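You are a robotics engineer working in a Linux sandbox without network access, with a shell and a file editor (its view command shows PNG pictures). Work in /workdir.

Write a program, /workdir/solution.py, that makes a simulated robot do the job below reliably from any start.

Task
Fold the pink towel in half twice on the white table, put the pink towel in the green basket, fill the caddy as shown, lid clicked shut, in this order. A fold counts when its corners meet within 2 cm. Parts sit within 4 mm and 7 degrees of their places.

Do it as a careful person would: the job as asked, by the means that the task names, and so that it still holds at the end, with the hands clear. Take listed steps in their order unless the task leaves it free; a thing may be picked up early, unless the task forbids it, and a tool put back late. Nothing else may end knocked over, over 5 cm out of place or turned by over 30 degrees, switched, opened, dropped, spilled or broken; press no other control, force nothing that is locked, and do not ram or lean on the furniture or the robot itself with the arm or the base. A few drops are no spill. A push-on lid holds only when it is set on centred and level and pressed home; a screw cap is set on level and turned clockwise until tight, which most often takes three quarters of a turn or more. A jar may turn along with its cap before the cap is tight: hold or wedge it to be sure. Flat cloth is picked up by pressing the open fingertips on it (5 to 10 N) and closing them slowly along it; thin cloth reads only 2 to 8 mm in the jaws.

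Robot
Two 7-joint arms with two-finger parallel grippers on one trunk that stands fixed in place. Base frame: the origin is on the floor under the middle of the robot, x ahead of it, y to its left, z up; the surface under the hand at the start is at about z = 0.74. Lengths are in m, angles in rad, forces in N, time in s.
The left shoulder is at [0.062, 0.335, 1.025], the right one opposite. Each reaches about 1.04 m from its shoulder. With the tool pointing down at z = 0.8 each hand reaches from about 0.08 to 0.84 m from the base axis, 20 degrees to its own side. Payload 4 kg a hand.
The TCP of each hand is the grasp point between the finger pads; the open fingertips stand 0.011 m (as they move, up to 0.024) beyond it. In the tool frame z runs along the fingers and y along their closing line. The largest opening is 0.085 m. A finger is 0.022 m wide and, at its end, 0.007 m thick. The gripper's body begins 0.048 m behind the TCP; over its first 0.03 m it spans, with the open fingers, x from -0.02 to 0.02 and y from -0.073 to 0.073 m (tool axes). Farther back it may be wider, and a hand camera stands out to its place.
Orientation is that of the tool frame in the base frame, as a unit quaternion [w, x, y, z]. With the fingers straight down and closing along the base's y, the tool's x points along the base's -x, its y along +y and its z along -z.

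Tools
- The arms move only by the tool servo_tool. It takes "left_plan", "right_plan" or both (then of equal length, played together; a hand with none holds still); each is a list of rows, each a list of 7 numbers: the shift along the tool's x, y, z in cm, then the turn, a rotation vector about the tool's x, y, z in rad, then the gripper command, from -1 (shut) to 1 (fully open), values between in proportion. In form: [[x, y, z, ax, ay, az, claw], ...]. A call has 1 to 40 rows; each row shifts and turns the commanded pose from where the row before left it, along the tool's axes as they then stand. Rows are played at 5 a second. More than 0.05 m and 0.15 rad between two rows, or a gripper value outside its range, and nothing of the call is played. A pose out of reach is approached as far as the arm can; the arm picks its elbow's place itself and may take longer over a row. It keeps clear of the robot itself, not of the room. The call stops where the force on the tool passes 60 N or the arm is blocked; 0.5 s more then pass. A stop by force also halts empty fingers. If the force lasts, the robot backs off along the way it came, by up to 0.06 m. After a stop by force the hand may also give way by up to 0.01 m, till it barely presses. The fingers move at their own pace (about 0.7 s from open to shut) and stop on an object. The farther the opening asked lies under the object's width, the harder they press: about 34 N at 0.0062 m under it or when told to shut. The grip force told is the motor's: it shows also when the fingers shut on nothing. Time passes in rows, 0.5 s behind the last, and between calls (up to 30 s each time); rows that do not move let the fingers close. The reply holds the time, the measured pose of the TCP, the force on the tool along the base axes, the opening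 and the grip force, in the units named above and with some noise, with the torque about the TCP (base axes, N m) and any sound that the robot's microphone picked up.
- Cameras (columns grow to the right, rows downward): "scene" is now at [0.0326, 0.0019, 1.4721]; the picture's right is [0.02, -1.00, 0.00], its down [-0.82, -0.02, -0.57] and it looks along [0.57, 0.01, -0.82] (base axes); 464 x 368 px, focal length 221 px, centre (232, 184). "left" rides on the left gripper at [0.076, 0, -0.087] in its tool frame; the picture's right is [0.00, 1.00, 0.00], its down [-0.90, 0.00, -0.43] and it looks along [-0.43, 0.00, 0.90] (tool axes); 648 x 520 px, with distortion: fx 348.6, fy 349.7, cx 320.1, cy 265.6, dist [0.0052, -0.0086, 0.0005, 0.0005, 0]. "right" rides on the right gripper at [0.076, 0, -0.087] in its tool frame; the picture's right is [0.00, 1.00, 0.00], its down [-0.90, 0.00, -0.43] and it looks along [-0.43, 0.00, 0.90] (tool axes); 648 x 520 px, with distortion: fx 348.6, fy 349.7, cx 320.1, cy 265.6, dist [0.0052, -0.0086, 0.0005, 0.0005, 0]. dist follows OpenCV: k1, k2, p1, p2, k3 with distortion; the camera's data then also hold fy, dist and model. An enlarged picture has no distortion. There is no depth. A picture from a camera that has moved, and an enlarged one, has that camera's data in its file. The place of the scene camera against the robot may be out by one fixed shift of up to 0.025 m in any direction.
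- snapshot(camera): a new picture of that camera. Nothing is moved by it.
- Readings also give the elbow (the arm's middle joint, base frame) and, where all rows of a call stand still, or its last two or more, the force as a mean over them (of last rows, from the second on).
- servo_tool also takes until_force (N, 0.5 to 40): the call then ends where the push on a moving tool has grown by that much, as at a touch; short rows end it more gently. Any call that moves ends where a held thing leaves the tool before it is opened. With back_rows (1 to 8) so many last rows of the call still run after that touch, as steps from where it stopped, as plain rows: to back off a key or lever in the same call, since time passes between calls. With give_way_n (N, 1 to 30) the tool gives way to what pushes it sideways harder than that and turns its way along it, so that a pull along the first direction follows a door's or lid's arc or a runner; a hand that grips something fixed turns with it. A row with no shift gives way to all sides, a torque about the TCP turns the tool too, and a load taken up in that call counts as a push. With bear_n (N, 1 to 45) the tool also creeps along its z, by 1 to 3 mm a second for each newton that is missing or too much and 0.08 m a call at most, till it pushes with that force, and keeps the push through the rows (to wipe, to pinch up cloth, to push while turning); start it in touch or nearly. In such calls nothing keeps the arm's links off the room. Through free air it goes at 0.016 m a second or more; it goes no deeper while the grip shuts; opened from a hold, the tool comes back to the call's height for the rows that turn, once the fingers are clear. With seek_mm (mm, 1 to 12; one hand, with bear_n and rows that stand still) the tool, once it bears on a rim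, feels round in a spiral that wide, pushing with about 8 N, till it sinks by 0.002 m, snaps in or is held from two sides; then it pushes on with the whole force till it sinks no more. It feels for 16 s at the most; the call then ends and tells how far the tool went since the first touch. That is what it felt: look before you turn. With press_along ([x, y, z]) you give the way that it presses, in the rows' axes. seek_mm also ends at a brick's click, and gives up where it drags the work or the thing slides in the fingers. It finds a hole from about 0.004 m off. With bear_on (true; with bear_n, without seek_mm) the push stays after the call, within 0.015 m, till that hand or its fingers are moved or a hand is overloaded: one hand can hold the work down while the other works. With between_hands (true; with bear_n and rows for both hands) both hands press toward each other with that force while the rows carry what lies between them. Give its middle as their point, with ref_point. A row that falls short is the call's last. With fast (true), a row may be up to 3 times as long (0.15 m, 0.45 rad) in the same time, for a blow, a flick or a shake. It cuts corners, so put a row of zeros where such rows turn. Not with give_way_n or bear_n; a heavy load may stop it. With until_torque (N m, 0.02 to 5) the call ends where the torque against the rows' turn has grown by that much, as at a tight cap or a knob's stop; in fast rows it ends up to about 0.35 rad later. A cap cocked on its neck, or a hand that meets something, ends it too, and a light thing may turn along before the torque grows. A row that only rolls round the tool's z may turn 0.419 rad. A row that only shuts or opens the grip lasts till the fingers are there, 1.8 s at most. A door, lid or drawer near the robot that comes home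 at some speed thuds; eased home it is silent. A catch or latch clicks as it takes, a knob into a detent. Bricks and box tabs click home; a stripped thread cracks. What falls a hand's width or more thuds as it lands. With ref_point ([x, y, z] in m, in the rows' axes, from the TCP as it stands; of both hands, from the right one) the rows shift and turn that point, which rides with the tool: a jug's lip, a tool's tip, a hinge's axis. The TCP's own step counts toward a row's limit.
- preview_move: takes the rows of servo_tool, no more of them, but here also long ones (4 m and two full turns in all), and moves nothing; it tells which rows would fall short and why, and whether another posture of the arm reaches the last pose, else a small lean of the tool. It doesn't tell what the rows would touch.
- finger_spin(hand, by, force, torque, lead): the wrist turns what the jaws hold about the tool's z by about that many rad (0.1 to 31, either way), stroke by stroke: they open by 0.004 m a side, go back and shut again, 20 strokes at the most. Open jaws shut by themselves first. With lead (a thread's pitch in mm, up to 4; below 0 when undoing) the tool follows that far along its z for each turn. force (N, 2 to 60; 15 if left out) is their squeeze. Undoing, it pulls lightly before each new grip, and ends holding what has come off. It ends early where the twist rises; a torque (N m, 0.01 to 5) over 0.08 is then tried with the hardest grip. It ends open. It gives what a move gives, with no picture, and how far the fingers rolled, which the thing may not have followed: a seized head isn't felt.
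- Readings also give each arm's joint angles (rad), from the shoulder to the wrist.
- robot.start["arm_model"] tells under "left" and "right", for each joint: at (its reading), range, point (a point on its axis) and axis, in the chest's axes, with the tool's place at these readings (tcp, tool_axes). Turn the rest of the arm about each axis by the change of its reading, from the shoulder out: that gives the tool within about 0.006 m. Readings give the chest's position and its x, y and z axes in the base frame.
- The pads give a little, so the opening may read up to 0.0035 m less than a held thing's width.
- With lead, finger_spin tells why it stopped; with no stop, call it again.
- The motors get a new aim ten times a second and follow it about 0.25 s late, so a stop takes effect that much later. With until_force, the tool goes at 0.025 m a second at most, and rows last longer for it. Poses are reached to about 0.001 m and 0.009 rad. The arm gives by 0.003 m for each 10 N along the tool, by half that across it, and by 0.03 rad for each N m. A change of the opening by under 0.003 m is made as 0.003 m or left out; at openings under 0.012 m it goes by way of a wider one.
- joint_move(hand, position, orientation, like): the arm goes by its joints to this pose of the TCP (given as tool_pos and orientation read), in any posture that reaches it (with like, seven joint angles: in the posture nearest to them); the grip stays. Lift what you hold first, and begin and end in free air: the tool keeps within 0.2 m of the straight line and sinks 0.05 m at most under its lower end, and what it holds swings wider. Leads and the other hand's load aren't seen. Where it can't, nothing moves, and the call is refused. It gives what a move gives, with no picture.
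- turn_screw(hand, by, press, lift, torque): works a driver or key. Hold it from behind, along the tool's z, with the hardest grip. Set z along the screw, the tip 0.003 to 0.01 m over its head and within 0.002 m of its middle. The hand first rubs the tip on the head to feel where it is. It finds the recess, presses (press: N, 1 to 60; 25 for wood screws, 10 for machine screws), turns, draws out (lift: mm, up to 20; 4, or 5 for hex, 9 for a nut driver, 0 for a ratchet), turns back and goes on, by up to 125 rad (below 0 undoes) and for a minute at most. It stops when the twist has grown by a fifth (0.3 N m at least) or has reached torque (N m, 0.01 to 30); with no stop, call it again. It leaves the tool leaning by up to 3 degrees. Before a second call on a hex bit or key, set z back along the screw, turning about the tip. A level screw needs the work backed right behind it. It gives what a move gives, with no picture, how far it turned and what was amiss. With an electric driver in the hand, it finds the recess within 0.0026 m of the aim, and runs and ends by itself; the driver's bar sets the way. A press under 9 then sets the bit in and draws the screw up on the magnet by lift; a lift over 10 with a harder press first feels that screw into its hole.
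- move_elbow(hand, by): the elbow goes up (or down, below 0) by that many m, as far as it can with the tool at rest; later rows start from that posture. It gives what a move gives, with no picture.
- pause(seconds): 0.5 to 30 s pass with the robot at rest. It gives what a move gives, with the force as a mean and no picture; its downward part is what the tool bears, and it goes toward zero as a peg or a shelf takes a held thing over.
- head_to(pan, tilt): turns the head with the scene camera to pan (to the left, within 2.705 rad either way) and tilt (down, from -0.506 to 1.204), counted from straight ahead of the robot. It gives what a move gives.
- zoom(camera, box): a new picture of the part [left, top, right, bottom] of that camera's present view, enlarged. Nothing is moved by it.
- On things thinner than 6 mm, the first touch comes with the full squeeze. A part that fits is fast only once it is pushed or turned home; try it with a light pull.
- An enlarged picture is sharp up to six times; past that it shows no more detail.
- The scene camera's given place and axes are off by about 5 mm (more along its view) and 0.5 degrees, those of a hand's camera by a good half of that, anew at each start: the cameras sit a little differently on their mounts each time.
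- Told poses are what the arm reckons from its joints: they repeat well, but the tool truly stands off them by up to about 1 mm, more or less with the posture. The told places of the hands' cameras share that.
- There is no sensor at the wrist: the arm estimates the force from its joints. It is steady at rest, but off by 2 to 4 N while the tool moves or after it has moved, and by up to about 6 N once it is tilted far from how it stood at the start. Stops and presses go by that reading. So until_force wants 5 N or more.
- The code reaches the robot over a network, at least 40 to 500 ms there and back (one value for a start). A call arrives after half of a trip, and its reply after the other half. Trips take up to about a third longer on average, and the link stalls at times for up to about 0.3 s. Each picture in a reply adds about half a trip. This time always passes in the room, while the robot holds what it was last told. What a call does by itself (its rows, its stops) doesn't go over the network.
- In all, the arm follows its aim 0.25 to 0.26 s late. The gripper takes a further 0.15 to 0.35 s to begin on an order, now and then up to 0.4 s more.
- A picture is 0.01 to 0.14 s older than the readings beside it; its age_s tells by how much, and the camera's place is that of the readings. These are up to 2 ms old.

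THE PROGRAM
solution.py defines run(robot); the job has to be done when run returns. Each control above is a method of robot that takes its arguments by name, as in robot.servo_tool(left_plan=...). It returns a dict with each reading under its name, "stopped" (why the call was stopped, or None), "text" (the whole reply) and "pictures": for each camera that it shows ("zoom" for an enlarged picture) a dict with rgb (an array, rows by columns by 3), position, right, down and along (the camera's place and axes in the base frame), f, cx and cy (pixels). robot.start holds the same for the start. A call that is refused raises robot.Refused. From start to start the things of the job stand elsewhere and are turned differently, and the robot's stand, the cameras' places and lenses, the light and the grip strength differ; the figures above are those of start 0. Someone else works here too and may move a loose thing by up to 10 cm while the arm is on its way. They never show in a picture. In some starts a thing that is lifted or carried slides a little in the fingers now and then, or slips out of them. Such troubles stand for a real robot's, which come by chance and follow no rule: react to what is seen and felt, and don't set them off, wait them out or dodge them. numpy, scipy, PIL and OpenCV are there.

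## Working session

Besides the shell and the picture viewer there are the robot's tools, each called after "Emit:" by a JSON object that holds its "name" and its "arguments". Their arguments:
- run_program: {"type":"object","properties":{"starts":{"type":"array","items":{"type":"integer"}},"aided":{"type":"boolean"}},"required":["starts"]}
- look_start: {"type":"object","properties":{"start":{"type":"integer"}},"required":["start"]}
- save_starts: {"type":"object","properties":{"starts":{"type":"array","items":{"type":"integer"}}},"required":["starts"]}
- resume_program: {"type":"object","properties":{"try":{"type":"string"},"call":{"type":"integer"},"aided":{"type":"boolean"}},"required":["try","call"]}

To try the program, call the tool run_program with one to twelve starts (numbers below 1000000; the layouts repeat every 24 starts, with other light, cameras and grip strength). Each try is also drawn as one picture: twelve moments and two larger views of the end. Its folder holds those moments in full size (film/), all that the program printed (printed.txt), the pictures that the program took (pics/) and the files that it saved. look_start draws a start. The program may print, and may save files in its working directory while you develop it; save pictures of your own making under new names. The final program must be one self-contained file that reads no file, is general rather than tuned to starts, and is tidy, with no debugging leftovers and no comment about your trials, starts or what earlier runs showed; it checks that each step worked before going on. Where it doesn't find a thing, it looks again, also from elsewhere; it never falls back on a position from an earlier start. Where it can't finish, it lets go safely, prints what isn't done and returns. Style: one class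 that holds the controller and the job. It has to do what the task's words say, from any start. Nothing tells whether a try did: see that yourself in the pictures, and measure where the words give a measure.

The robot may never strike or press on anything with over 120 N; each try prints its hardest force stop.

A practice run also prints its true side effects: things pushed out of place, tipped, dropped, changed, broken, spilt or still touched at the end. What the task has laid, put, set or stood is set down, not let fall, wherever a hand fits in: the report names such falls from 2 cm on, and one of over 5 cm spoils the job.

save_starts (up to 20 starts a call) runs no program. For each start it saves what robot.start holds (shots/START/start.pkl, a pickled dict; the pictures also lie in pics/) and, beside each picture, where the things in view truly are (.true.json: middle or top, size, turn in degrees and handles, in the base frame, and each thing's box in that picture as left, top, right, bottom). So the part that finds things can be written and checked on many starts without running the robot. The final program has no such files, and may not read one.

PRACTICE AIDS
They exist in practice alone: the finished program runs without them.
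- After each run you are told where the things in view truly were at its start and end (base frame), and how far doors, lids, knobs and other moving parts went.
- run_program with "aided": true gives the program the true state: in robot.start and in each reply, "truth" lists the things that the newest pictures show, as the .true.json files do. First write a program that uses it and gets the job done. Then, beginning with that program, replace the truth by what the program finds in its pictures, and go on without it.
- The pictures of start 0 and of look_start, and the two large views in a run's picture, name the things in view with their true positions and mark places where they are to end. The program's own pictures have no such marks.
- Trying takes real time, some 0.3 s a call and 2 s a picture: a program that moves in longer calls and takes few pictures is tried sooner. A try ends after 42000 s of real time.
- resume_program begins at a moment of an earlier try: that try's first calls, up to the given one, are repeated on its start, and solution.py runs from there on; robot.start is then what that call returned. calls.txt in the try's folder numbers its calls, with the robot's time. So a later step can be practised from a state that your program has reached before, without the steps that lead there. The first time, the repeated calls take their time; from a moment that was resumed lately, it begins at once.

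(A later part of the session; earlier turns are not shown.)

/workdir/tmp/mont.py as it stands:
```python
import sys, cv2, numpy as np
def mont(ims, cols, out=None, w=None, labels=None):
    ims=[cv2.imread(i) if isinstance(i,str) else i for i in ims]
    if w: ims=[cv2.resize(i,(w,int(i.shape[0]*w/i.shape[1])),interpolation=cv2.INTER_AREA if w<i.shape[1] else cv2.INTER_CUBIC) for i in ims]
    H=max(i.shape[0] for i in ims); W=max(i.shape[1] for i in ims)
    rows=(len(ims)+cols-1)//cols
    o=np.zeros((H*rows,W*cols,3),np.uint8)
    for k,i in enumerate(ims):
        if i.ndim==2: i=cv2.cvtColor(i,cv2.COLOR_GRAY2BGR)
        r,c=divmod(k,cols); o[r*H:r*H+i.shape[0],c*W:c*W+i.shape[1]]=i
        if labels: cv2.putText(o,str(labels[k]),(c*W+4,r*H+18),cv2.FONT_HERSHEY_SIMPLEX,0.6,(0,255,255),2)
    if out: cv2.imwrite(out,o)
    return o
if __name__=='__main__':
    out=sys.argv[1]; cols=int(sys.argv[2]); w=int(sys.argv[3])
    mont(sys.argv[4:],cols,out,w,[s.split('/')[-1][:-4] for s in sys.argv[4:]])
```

```bash
cd /workdir; sed -e "s/'name': //; s/'size': [^]]*\], //g; s/, 'box': [^]]*\]//g; s/'//g" runs/015_start13/log.txt | cut -c1-230 | grep -v "hover r\|^.*at r \[" | head -130
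```

```text
[11 33s r62] caddy r [0.703, 0.0882, 0.7586] F [-0.8, 0.8, 1.6] gap 0.078 26.9 elb [ 0.46 -0.23  1.1 ] q7 1.337
[30 80s r172] == dish {blue soap dish, centre: [0.489, -0.194, 0.754], yaw: -87.0, tilt: 0, foot_top_z: [0.744, 0.763]}
[36 95s r202] shut r [0.489, -0.1928, 0.7742] F [0.0, -2.0, 2.5] gap 0.0559 26.9 elb [ 0.32 -0.25  1.35] q7 1.323
[37 95s r205] {blue soap dish, centre: [0.489, -0.194, 0.754], yaw: -87.0, tilt: 0, foot_top_z: [0.744, 0.763]}
[39 99s r216] up r [0.4893, -0.1947, 0.9727] F [1.5, -0.8, 0.0] gap 0.0559 26.5 elb [ 0.22 -0.29  1.41] q7 1.323
[40 99s r218] {blue soap dish, centre: [0.49, -0.196, 0.952], yaw: -87.0, tilt: 0, foot_top_z: [0.942, 0.962]}
[43 105s r237] {wash caddy, centre: [0.452, -0.586, 0.758], yaw: -90.0, tilt: 0, foot_top_z: [0.74, 0.776]} {name: blue soap dish, centre: [0.45, -0.514, 0.849], yaw: -90.0, tilt: 0, foot_top_z: [0.839, 0.858]}
[45 107s r243] {wash caddy, centre: [0.452, -0.586, 0.758], yaw: -90.0, tilt: 0, foot_top_z: [0.74, 0.776]} {name: blue soap dish, centre: [0.452, -0.515, 0.791], yaw: -90.0, tilt: 0, foot_top_z: [0.781, 0.801]}
[47 109s r248] {blue soap dish, centre: [0.452, -0.514, 0.792], yaw: -90.0, tilt: 0, foot_top_z: [0.782, 0.802]}
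[48 112s r255]   > servo_tool ["stopped in row 10 (right hand): the force on the tool changed by as much as was asked; the commanded pose now lies on the rows line, as far along as the tool got"]
[48 112s r255] down r [0.4528, -0.5134, 0.8] F [0.4, -0.4, 1.4] gap 0.0559 26.1 elb [ 0.29 -0.42  1.36] q7 2.138
[49 112s r257] {blue soap dish, centre: [0.453, -0.514, 0.78], yaw: -90.0, tilt: 0, foot_top_z: [0.77, 0.79]}
[52 116s r266] {blue soap dish, centre: [0.452, -0.514, 0.78], yaw: -90.0, tilt: 0, foot_top_z: [0.77, 0.789]} {name: wash caddy, centre: [0.452, -0.586, 0.758], yaw: -90.0, tilt: 0, foot_top_z: [0.74, 0.776]}
[53 116s r267] == soap {yellow soap, centre: [0.494, -0.306, 0.757], yaw: -87.0, tilt: 0, foot_top_z: [0.744, 0.771]}
[59 127s r289] shut r [0.494, -0.3061, 0.7831] F [0.2, -1.5, 2.8] gap 0.04 27.0 elb [ 0.32 -0.32  1.35] q7 1.606
[60 127s r291] {yellow soap, centre: [0.494, -0.306, 0.757], yaw: -87.0, tilt: 0, foot_top_z: [0.744, 0.771]}
[62 131s r300] up r [0.4938, -0.306, 0.9837] F [2.0, -0.2, 0.0] gap 0.04 26.8 elb [ 0.21 -0.33  1.42] q7 1.576
[63 131s r302] {yellow soap, centre: [0.494, -0.306, 0.958], yaw: -87.0, tilt: 0, foot_top_z: [0.944, 0.971]}
[66 135s r312] {wash caddy, centre: [0.452, -0.586, 0.758], yaw: -90.0, tilt: 0, foot_top_z: [0.74, 0.776]} {name: yellow soap, centre: [0.45, -0.513, 0.853], yaw: -90.0, tilt: 0, foot_top_z: [0.84, 0.867]}
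[68 137s r318] {wash caddy, centre: [0.452, -0.586, 0.758], yaw: -90.0, tilt: 0, foot_top_z: [0.74, 0.776]} {name: yellow soap, centre: [0.452, -0.513, 0.807], yaw: -90.0, tilt: 0, foot_top_z: [0.793, 0.821]}
[70 139s r323] {yellow soap, centre: [0.452, -0.514, 0.808], yaw: -90.0, tilt: 0, foot_top_z: [0.795, 0.822]}
[71 143s r332]   > servo_tool ["stopped in row 14 (right hand): the force on the tool changed by as much as was asked; the commanded pose now lies on the rows line, as far along as the tool got"]
[71 143s r332] down r [0.4517, -0.5149, 0.8133] F [-0.3, -0.3, 1.8] gap 0.04 26.0 elb [ 0.28 -0.42  1.37] q7 2.11
[72 143s r334] {yellow soap, centre: [0.452, -0.515, 0.788], yaw: -90.0, tilt: 0, foot_top_z: [0.774, 0.801]}
[75 147s r342] {yellow soap, centre: [0.452, -0.515, 0.787], yaw: -90.0, tilt: 0, foot_top_z: [0.774, 0.801]} {name: wash caddy, centre: [0.452, -0.586, 0.758], yaw: -90.0, tilt: 0, foot_top_z: [0.74, 0.776]}
[76 147s r344] == lid {soap dish lid, centre: [0.579, -0.189, 0.755], yaw: -87.0, tilt: 0, foot_top_z: [0.744, 0.767]}
[82 159s r365] shut r [0.5778, -0.1887, 0.7689] F [-0.1, 0.2, 0.1] gap 0.0559 26.5 elb [ 0.37 -0.25  1.3 ] q7 1.354
[83 159s r367] {soap dish lid, centre: [0.578, -0.189, 0.755], yaw: -87.0, tilt: 0, foot_top_z: [0.744, 0.767]}
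[85 164s r377] up r [0.5797, -0.188, 0.9681] F [0.0, 0.3, 0.2] gap 0.0559 26.4 elb [ 0.29 -0.28  1.37] q7 1.354
[86 164s r379] {soap dish lid, centre: [0.58, -0.189, 0.955], yaw: -87.0, tilt: 0, foot_top_z: [0.943, 0.966]}
[89 170s r394] {wash caddy, centre: [0.452, -0.586, 0.758], yaw: -90.0, tilt: 0, foot_top_z: [0.74, 0.776]} {name: soap dish lid, centre: [0.449, -0.512, 0.852], yaw: -90.0, tilt: 0, foot_top_z: [0.84, 0.863]}
[91 171s r399] {wash caddy, centre: [0.452, -0.586, 0.758], yaw: -90.0, tilt: 0, foot_top_z: [0.74, 0.776]} {name: soap dish lid, centre: [0.452, -0.515, 0.815], yaw: -90.0, tilt: 0, foot_top_z: [0.803, 0.826]}
[93 173s r404] {soap dish lid, centre: [0.452, -0.514, 0.815], yaw: -90.0, tilt: 0, foot_top_z: [0.803, 0.826]}
[94 177s r413]   > servo_tool ["stopped in row 12 (right hand): the force on the tool changed by as much as was asked; the commanded pose now lies on the rows line, as far along as the tool got"]
[94 177s r413] down r [0.4526, -0.5136, 0.8093] F [0.4, -0.1, 3.1] gap 0.0559 26.3 elb [ 0.28 -0.43  1.37] q7 2.091
[95 177s r415] {soap dish lid, centre: [0.453, -0.514, 0.796], yaw: -90.0, tilt: 0, foot_top_z: [0.784, 0.807]}
[98 180s r424] {soap dish lid, centre: [0.453, -0.514, 0.796], yaw: -90.0, tilt: 0, foot_top_z: [0.784, 0.807]} {name: wash caddy, centre: [0.452, -0.586, 0.758], yaw: -90.0, tilt: 0, foot_top_z: [0.74, 0.776]}
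[101 190s r453]   > servo_tool [heard: snap, "stopped in row 26 (right hand): the force on the tool changed by as much as was asked; the commanded pose now lies on the rows line, as far along as the tool got"]
[101 190s r453] press r [0.4552, -0.5146, 0.8301] F [2.0, 0.3, 7.4] gap 0.0108 1.3 elb [ 0.27 -0.42  1.38] q7 2.063
[103 191s r458] {soap dish lid, centre: [0.451, -0.514, 0.795], yaw: -90.0, tilt: 0, foot_top_z: [0.783, 0.806]}
[104 191s r460] == mug {red tooth mug, centre: [0.687, -0.166, 0.788], yaw: -19.0, tilt: 0, foot_top_z: [0.744, 0.832]}
[110 204s r485] shut r [0.6865, -0.1664, 0.8257] F [1.1, 0.0, 2.4] gap 0.0559 26.3 elb [ 0.39 -0.19  1.24] q7 0.241
[111 204s r487] {red tooth mug, centre: [0.687, -0.166, 0.788], yaw: -19.0, tilt: 0, foot_top_z: [0.744, 0.832]}
[113 208s r497] up r [0.6866, -0.1657, 1.0244] F [1.1, 1.2, -0.9] gap 0.0559 25.9 elb [ 0.39 -0.22  1.27] q7 0.141
[114 208s r499] {red tooth mug, centre: [0.687, -0.166, 0.988], yaw: -19.0, tilt: 0, foot_top_z: [0.944, 1.032]}
[117 214s r514] {wash caddy, centre: [0.452, -0.586, 0.758], yaw: -90.0, tilt: 0, foot_top_z: [0.74, 0.776]} {name: red tooth mug, centre: [0.45, -0.593, 0.884], yaw: 53.0, tilt: 0, foot_top_z: [0.84, 0.929]}
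[119 215s r520] {wash caddy, centre: [0.452, -0.586, 0.758], yaw: -90.0, tilt: 0, foot_top_z: [0.74, 0.776]} {name: red tooth mug, centre: [0.453, -0.594, 0.826], yaw: 53.0, tilt: 1, foot_top_z: [0.782, 0.87]}
[121 217s r525] {red tooth mug, centre: [0.452, -0.595, 0.826], yaw: 53.0, tilt: 1, foot_top_z: [0.782, 0.87]}
[122 223s r537]   > servo_tool ["stopped in row 22 (right hand): the force on the tool changed by as much as was asked; the commanded pose now lies on the rows line, as far along as the tool got"]
[122 223s r537] down r [0.4516, -0.5958, 0.8277] F [1.3, 0.8, 2.3] gap 0.0559 26.4 elb [ 0.29 -0.44  1.36] q7 2.368
[123 223s r539] {red tooth mug, centre: [0.452, -0.596, 0.79], yaw: 53.0, tilt: 1, foot_top_z: [0.746, 0.835]}
[126 227s r549] {red tooth mug, centre: [0.452, -0.596, 0.79], yaw: 52.0, tilt: 0, foot_top_z: [0.746, 0.834]} {name: wash caddy, centre: [0.452, -0.586, 0.758], yaw: -90.0, tilt: 0, foot_top_z: [0.74, 0.776]}
[127 227s r551] == tube {toothpaste tube, centre: [0.637, -0.078, 0.802], yaw: -3.0, tilt: 0, foot_top_z: [0.74, 0.864]}
[133 238s r578] shut r [0.6369, -0.0785, 0.8617] F [0.9, 1.1, 1.5] gap 0.0089 26.8 elb [ 0.32 -0.05  1.2 ] q7 0.038
[134 238s r580] {toothpaste tube, centre: [0.637, -0.078, 0.802], yaw: -3.0, tilt: 0, foot_top_z: [0.74, 0.864]}
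[136 243s r592] up r [0.6373, -0.0785, 1.0624] F [1.4, -0.6, 0.5] gap 0.0089 26.6 elb [ 0.35 -0.13  1.26] q7 -0.234
[137 243s r594] {toothpaste tube, centre: [0.638, -0.079, 1.002], yaw: -3.0, tilt: 0, foot_top_z: [0.94, 1.064]}
[140 250s r617] {wash caddy, centre: [0.452, -0.586, 0.758], yaw: -90.0, tilt: 0, foot_top_z: [0.74, 0.776]} {name: toothpaste tube, centre: [0.45, -0.649, 0.903], yaw: -90.0, tilt: 0, foot_top_z: [0.841, 0.965]}
[142 252s r625] {wash caddy, centre: [0.452, -0.586, 0.758], yaw: -90.0, tilt: 0, foot_top_z: [0.74, 0.776]} {name: toothpaste tube, centre: [0.453, -0.65, 0.844], yaw: -90.0, tilt: 0, foot_top_z: [0.782, 0.906]}
[144 253s r631] {toothpaste tube, centre: [0.452, -0.65, 0.844], yaw: -90.0, tilt: 0, foot_top_z: [0.782, 0.906]}
[145 259s r649]   > servo_tool ["stopped in row 22 (right hand): the force on the tool changed by as much as was asked; the commanded pose now lies on the rows line, as far along as the tool got"]
[145 259s r649] down r [0.4515, -0.6498, 0.8678] F [-0.4, 0.7, 0.7] gap 0.0089 27.1 elb [ 0.41 -0.35  1.26] q7 -0.126
[146 259s r651] {toothpaste tube, centre: [0.452, -0.65, 0.808], yaw: -90.0, tilt: 0, foot_top_z: [0.746, 0.87]}
[149 264s r666] {toothpaste tube, centre: [0.452, -0.65, 0.808], yaw: -90.0, tilt: 0, foot_top_z: [0.746, 0.87]} {name: wash caddy, centre: [0.452, -0.586, 0.758], yaw: -90.0, tilt: 0, foot_top_z: [0.74, 0.776]}
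[150 264s r668] == comb {wooden comb, centre: [0.643, -0.301, 0.819], yaw: -87.0, tilt: 2, foot_top_z: [0.744, 0.894]}
[156 277s r697] shut r [0.6427, -0.301, 0.892] F [0.3, -0.6, 1.8] gap 0.006 25.9 elb [ 0.36 -0.23  1.31] q7 1.88
[157 277s r699] {wooden comb, centre: [0.642, -0.301, 0.819], yaw: -87.0, tilt: 1, foot_top_z: [0.744, 0.894]}
[159 281s r711] up r [0.6421, -0.3018, 1.0835] F [0.7, -0.2, -1.6] gap 0.006 25.4 elb [ 0.34 -0.26  1.34] q7 1.777
[160 281s r714] {wooden comb, centre: [0.642, -0.301, 1.01], yaw: -87.0, tilt: 0, foot_top_z: [0.935, 1.085]}
[163 287s r734] {wash caddy, centre: [0.452, -0.586, 0.758], yaw: -90.0, tilt: 0, foot_top_z: [0.74, 0.776]} {name: wooden comb, centre: [0.47, -0.688, 0.916], yaw: -90.0, tilt: 0, foot_top_z: [0.841, 0.991]}
[165 289s r741] {wash caddy, centre: [0.452, -0.586, 0.758], yaw: -90.0, tilt: 0, foot_top_z: [0.74, 0.776]} {name: wooden comb, centre: [0.472, -0.689, 0.857], yaw: -90.0, tilt: 0, foot_top_z: [0.782, 0.932]}
[167 291s r747] {wooden comb, centre: [0.472, -0.689, 0.857], yaw: -90.0, tilt: 0, foot_top_z: [0.782, 0.932]}
[168 297s r762]   > servo_tool ["stopped in row 23 (right hand): the force on the tool changed by as much as was asked; the commanded pose now lies on the rows line, as far along as the tool got"]
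[168 297s r762] down r [0.4723, -0.6892, 0.8938] F [-0.7, 1.0, 2.9] gap 0.006 26.4 elb [ 0.33 -0.44  1.33] q7 2.627
[169 297s r765] {wooden comb, centre: [0.472, -0.689, 0.821], yaw: -90.0, tilt: 0, foot_top_z: [0.746, 0.896]}
[172 300s r775] {wooden comb, centre: [0.472, -0.689, 0.821], yaw: -90.0, tilt: 0, foot_top_z: [0.746, 0.896]} {name: wash caddy, centre: [0.452, -0.586, 0.758], yaw: -90.0, tilt: 0, foot_top_z: [0.74, 0.776]}
[173 300s r777] == brush {orange toothbrush, centre: [0.702, -0.313, 0.833], yaw: -87.0, tilt: 3, foot_top_z: [0.744, 0.923]}
[179 311s r800] shut r [0.7019, -0.3126, 0.918] F [0.6, 0.3, 0.9] gap 0.0112 20.0 elb [ 0.41 -0.2   1.23] q7 0.429
[180 311s r802] {orange toothbrush, centre: [0.701, -0.313, 0.833], yaw: -87.0, tilt: 3, foot_top_z: [0.744, 0.923]}
[182 316s r816]   > servo_tool [right hand out of reach, approached as far as the arm can: row 4 (row 4: joint 6 at its end (1 is at the shoulder); short by 0.034 m and 0.0 rad)]
[182 316s r816] up r [0.7019, -0.3128, 1.0742] F [0.1, -0.5, -0.4] gap 0.0112 19.9 elb [ 0.42 -0.31  1.24] q7 0.082
[183 316s r818] {orange toothbrush, centre: [0.702, -0.313, 0.99], yaw: -87.0, tilt: 2, foot_top_z: [0.901, 1.08]}
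[186 321s r833] {wash caddy, centre: [0.452, -0.586, 0.758], yaw: -90.0, tilt: 0, foot_top_z: [0.74, 0.776]} {name: orange toothbrush, centre: [0.431, -0.687, 0.929], yaw: -91.0, tilt: 3, foot_top_z: [0.839, 1.018]}
[188 323s r838] {wash caddy, centre: [0.452, -0.586, 0.758], yaw: -90.0, tilt: 0, foot_top_z: [0.74, 0.776]} {name: orange toothbrush, centre: [0.434, -0.689, 0.872], yaw: -90.0, tilt: 3, foot_top_z: [0.782, 0.961]}
[190 325s r845] {orange toothbrush, centre: [0.434, -0.689, 0.872], yaw: -90.0, tilt: 3, foot_top_z: [0.782, 0.961]}
[191 331s r863]   > servo_tool ["stopped in row 22 (right hand): the force on the tool changed by as much as was asked; the commanded pose now lies on the rows line, as far along as the tool got"]
[191 331s r863] down r [0.4349, -0.6895, 0.92] F [1.9, -0.3, 1.3] gap 0.0108 20.9 elb [ 0.35 -0.4   1.32] q7 1.299
[192 331s r866] {orange toothbrush, centre: [0.434, -0.69, 0.835], yaw: -90.0, tilt: 3, foot_top_z: [0.746, 0.925]}
[195 335s r881] {orange toothbrush, centre: [0.43, -0.69, 0.835], yaw: -90.0, tilt: 0, foot_top_z: [0.746, 0.924]} {name: wash caddy, centre: [0.452, -0.586, 0.758], yaw: -90.0, tilt: 0, foot_top_z: [0.74, 0.776]}
[199 340s r893] {blue soap dish, centre: [0.451, -0.514, 0.78], yaw: -90.0, tilt: 0, foot_top_z: [0.77, 0.789]}
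[199 340s r893] None
[199 340s r893] {soap dish lid, centre: [0.451, -0.514, 0.795], yaw: -90.0, tilt: 0, foot_top_z: [0.783, 0.806]}
[199 340s r893] {red tooth mug, centre: [0.452, -0.596, 0.79], yaw: 52.0, tilt: 0, foot_top_z: [0.746, 0.834]}
[199 340s r893] {toothpaste tube, centre: [0.452, -0.65, 0.808], yaw: -90.0, tilt: 0, foot_top_z: [0.746, 0.87]}
[199 340s r893] {wooden comb, centre: [0.472, -0.689, 0.821], yaw: -90.0, tilt: 0, foot_top_z: [0.746, 0.896]}
[199 340s r893] {orange toothbrush, centre: [0.43, -0.69, 0.835], yaw: -90.0, tilt: 0, foot_top_z: [0.746, 0.924]}
[199 340s r893] {wash caddy, centre: [0.452, -0.586, 0.758], yaw: -90.0, tilt: 0, foot_top_z: [0.74, 0.776]}
```

```bash
cd /workdir
cd runs/015_start13/my; ls *.png | tr '\n' ' '; python3 /workdir/tmp/mont.py /workdir/tmp/m.png 4 480 *dish_high.png *dish_near.png *dish_shut.png *dish_up.png *dish_over.png $(ls *dish_hover.png | tail -1) *dish_down.png *dish_rel.png *soap_near.png $(ls *soap_hover.png | tail -1) *soap_rel.png *lid_near.png $(ls *lid_hover.png | tail -1) *lid_rel.png *pressed.png *mug_near.png
```

```text
004_all.png 006_cad.png 008_cad.png 018_caddy.png 020_caddy.png 022_caddy.png 026_tray.png 028_tray.png 029_trays.png 030_sc.png 032_dish_high.png 034_dish_near.png 037_dish_shut.png 040_dish_up.png 043_dish_over.png 045_dish_hover.png 047_dish_hover.png 049_dish_down.png 052_dish_rel.png 053_sc.png 055_soap_high.png 057_soap_near.png 060_soap_shut.png 063_soap_up.png 066_soap_over.png 068_soap_hover.png 070_soap_hover.png 072_soap_down.png 075_soap_rel.png 076_sc.png 078_lid_high.png 080_lid_near.png 083_lid_shut.png 086_lid_up.png 089_lid_over.png 091_lid_hover.png 093_lid_hover.png 095_lid_down.png 098_lid_rel.png 103_pressed.png 104_sc.png 106_mug_high.png 108_mug_near.png 111_mug_shut.png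 114_mug_up.png 117_mug_over.png 119_mug_hover.png 121_mug_hover.png 123_mug_down.png 126_mug_rel.png 127_sc.png 129_tube_high.png 131_tube_near.png 134_tube_shut.png 137_tube_up.png 140_tube_over.png 142_tube_hover.png 144_tube_hover.png 146_tube_down.png 149_tube_rel.png 150_sc.png 152_comb_high.png 154_comb_near.png 157_comb_shut.png 160_comb_up.png 163_comb_over.png 165_comb_hover.png 167_comb_hover.png 169_comb_down.png 172_comb_rel.png 173_sc.png 175_brush_high.png 177_brush_near.png 180_brush_shut.png 183_brush_up.png 186_brush_over.png 188_brush_hover.png 190_brush_hover.png 192_brush_down.png 195_brush_rel.png 198_end.png 199_end.png 
```

View /workdir/tmp/m.png

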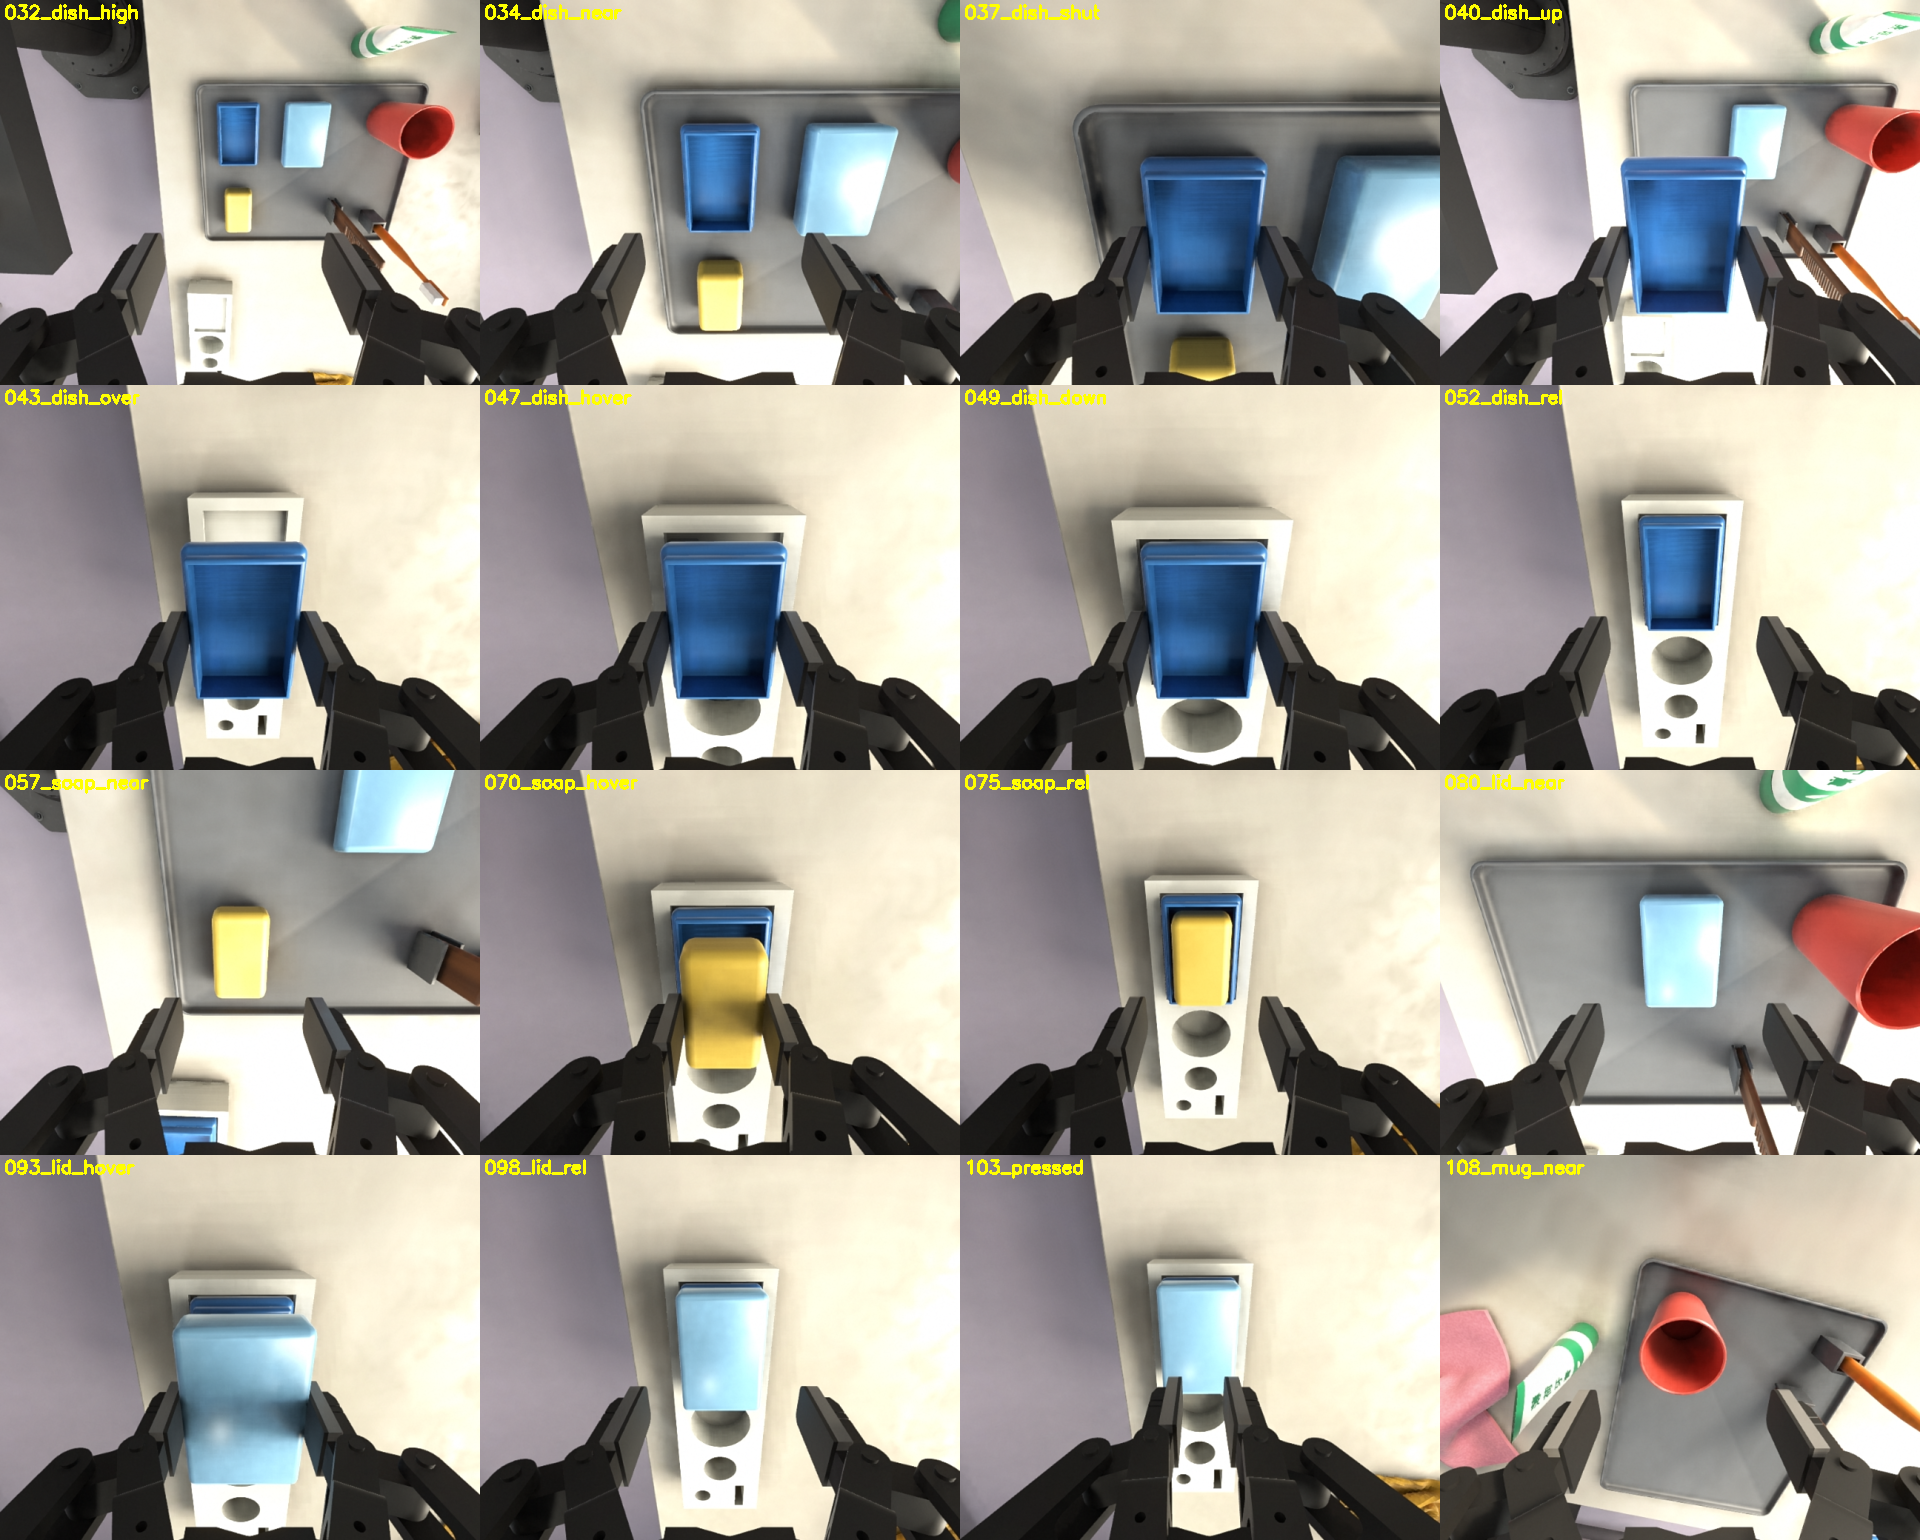

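```bash
cd /workdir/runs/015_start13/my; python3 /workdir/tmp/mont.py /workdir/tmp/m.png 4 480 117_* 121_* 129_* 131_* 140_* 144_* 152_* 154_* 163_* 167_* 175_* 177_* 186_* 190_* 195_* 199_*
```

```text
Traceback (most recent call last):
  File "/workdir/tmp/mont.py", line 16, in <module>
    mont(sys.argv[4:],cols,out,w,[s.split('/')[-1][:-4] for s in sys.argv[4:]])
    ~~~~^^^^^^^^^^^^^^^^^^^^^^^^^^^^^^^^^^^^^^^^^^^^^^^^^^^^^^^^^^^^^^^^^^^^^^^
  File "/workdir/tmp/mont.py", line 4, in mont
    if w: ims=[cv2.resize(i,(w,int(i.shape[0]*w/i.shape[1])),interpolation=cv2.INTER_AREA if w<i.shape[1] else cv2.INTER_CUBIC) for i in ims]
                                   ^^^^^^^
AttributeError: 'NoneType' object has no attribute 'shape'
```

View /workdir/tmp/m.png

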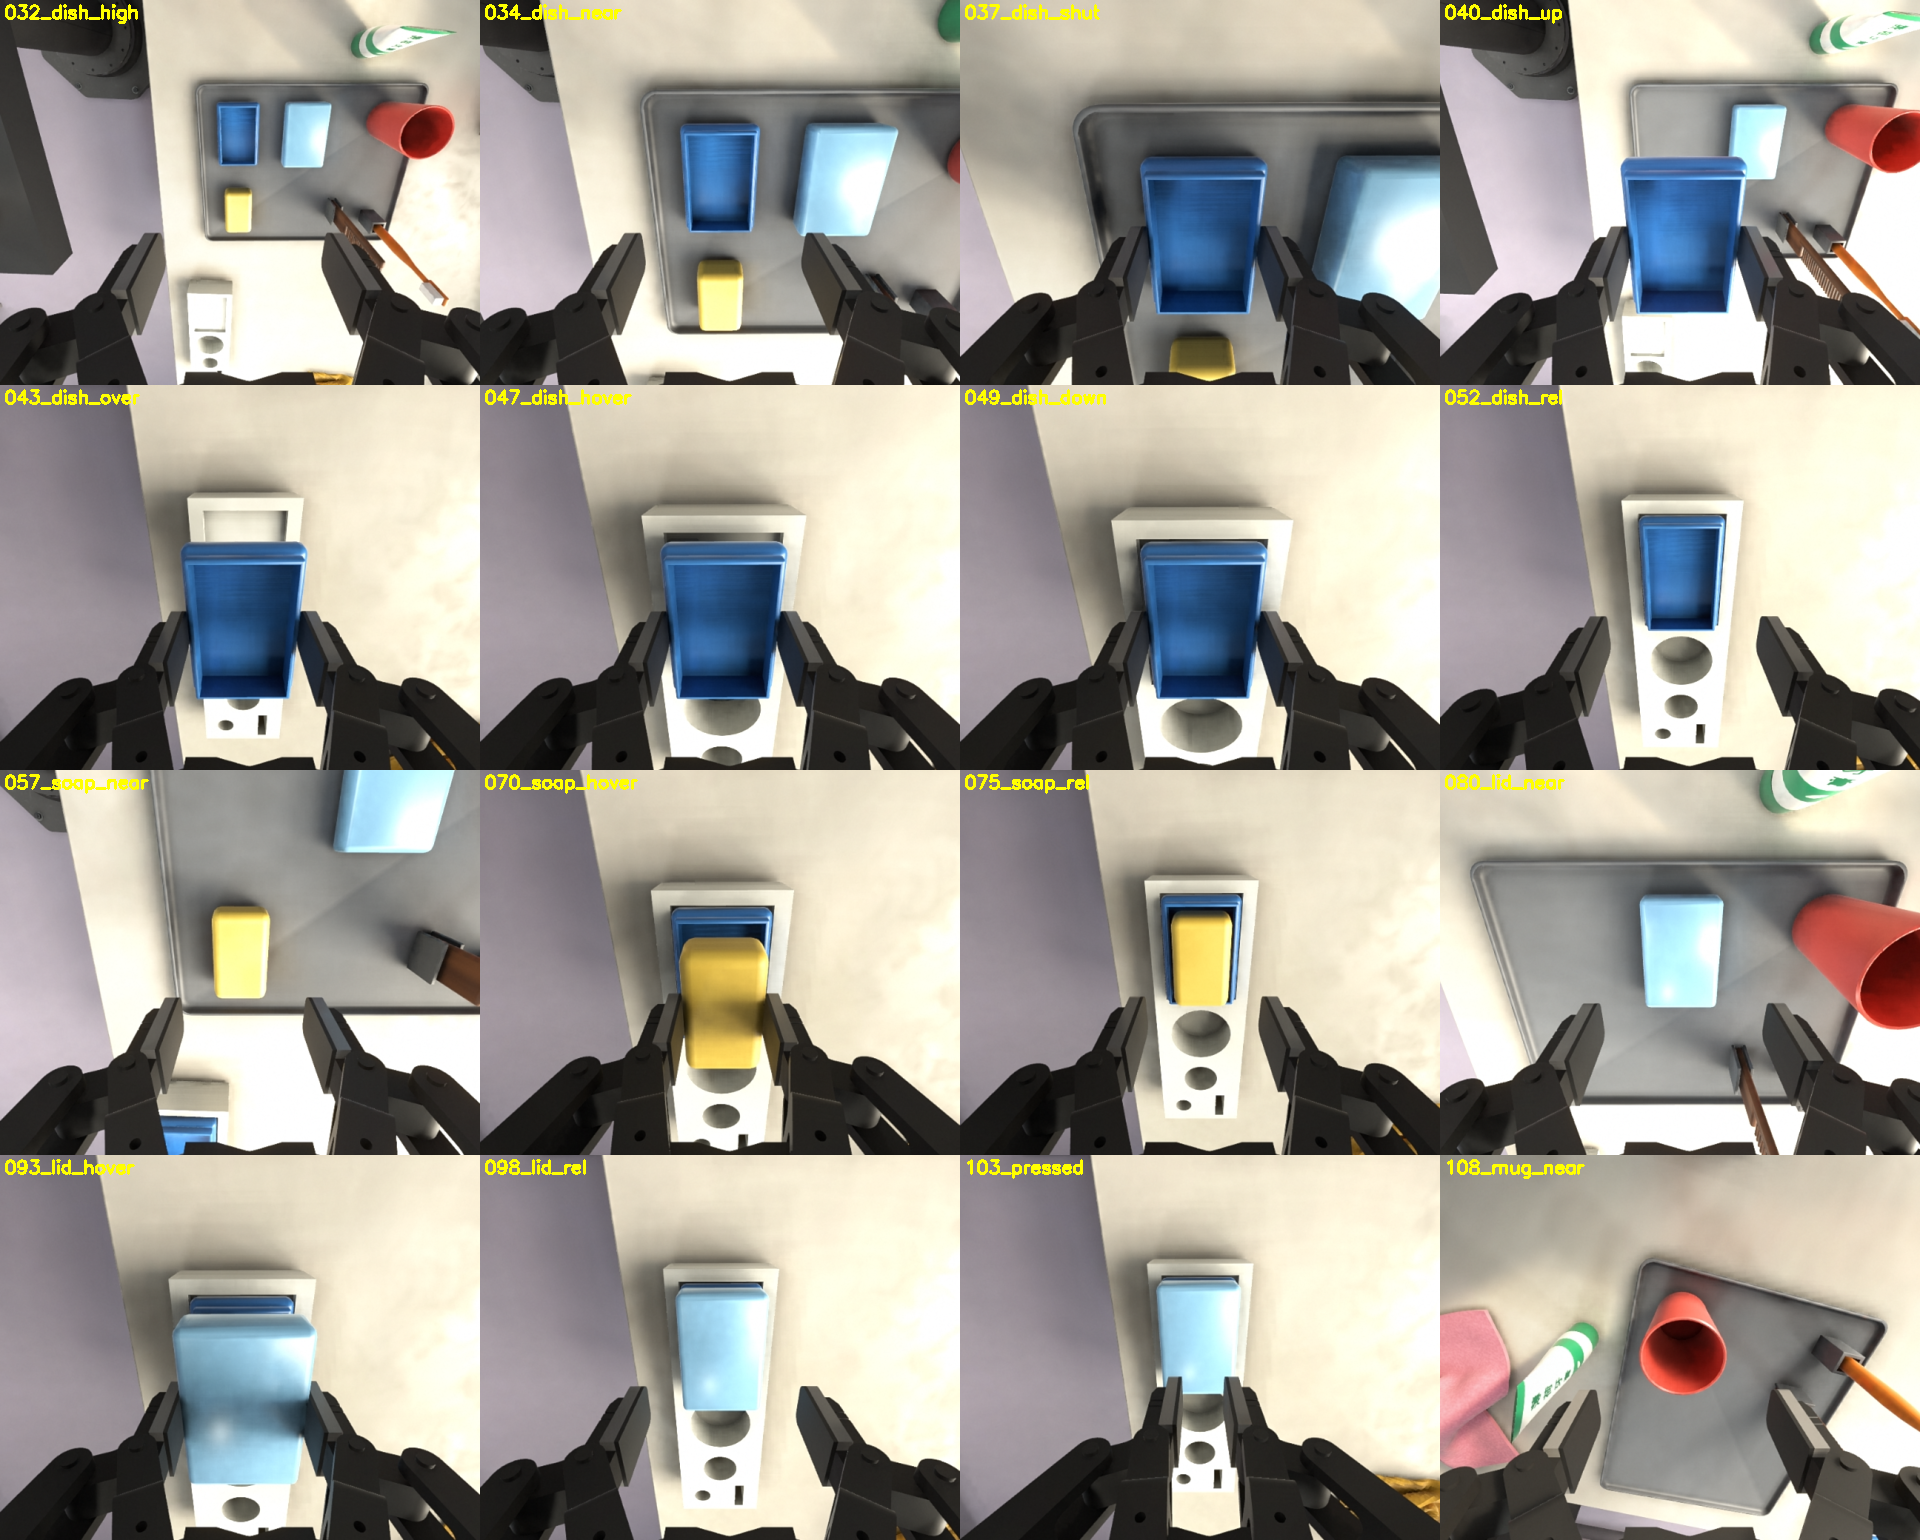

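```bash
cd /workdir/runs/015_start13/my; python3 /workdir/tmp/mont.py /workdir/tmp/m.png 4 440 {117,121,129,131,140,144,152,154,163,167,175,177,186,190,195,199}_*.png && echo ok
```

```text
ok
```

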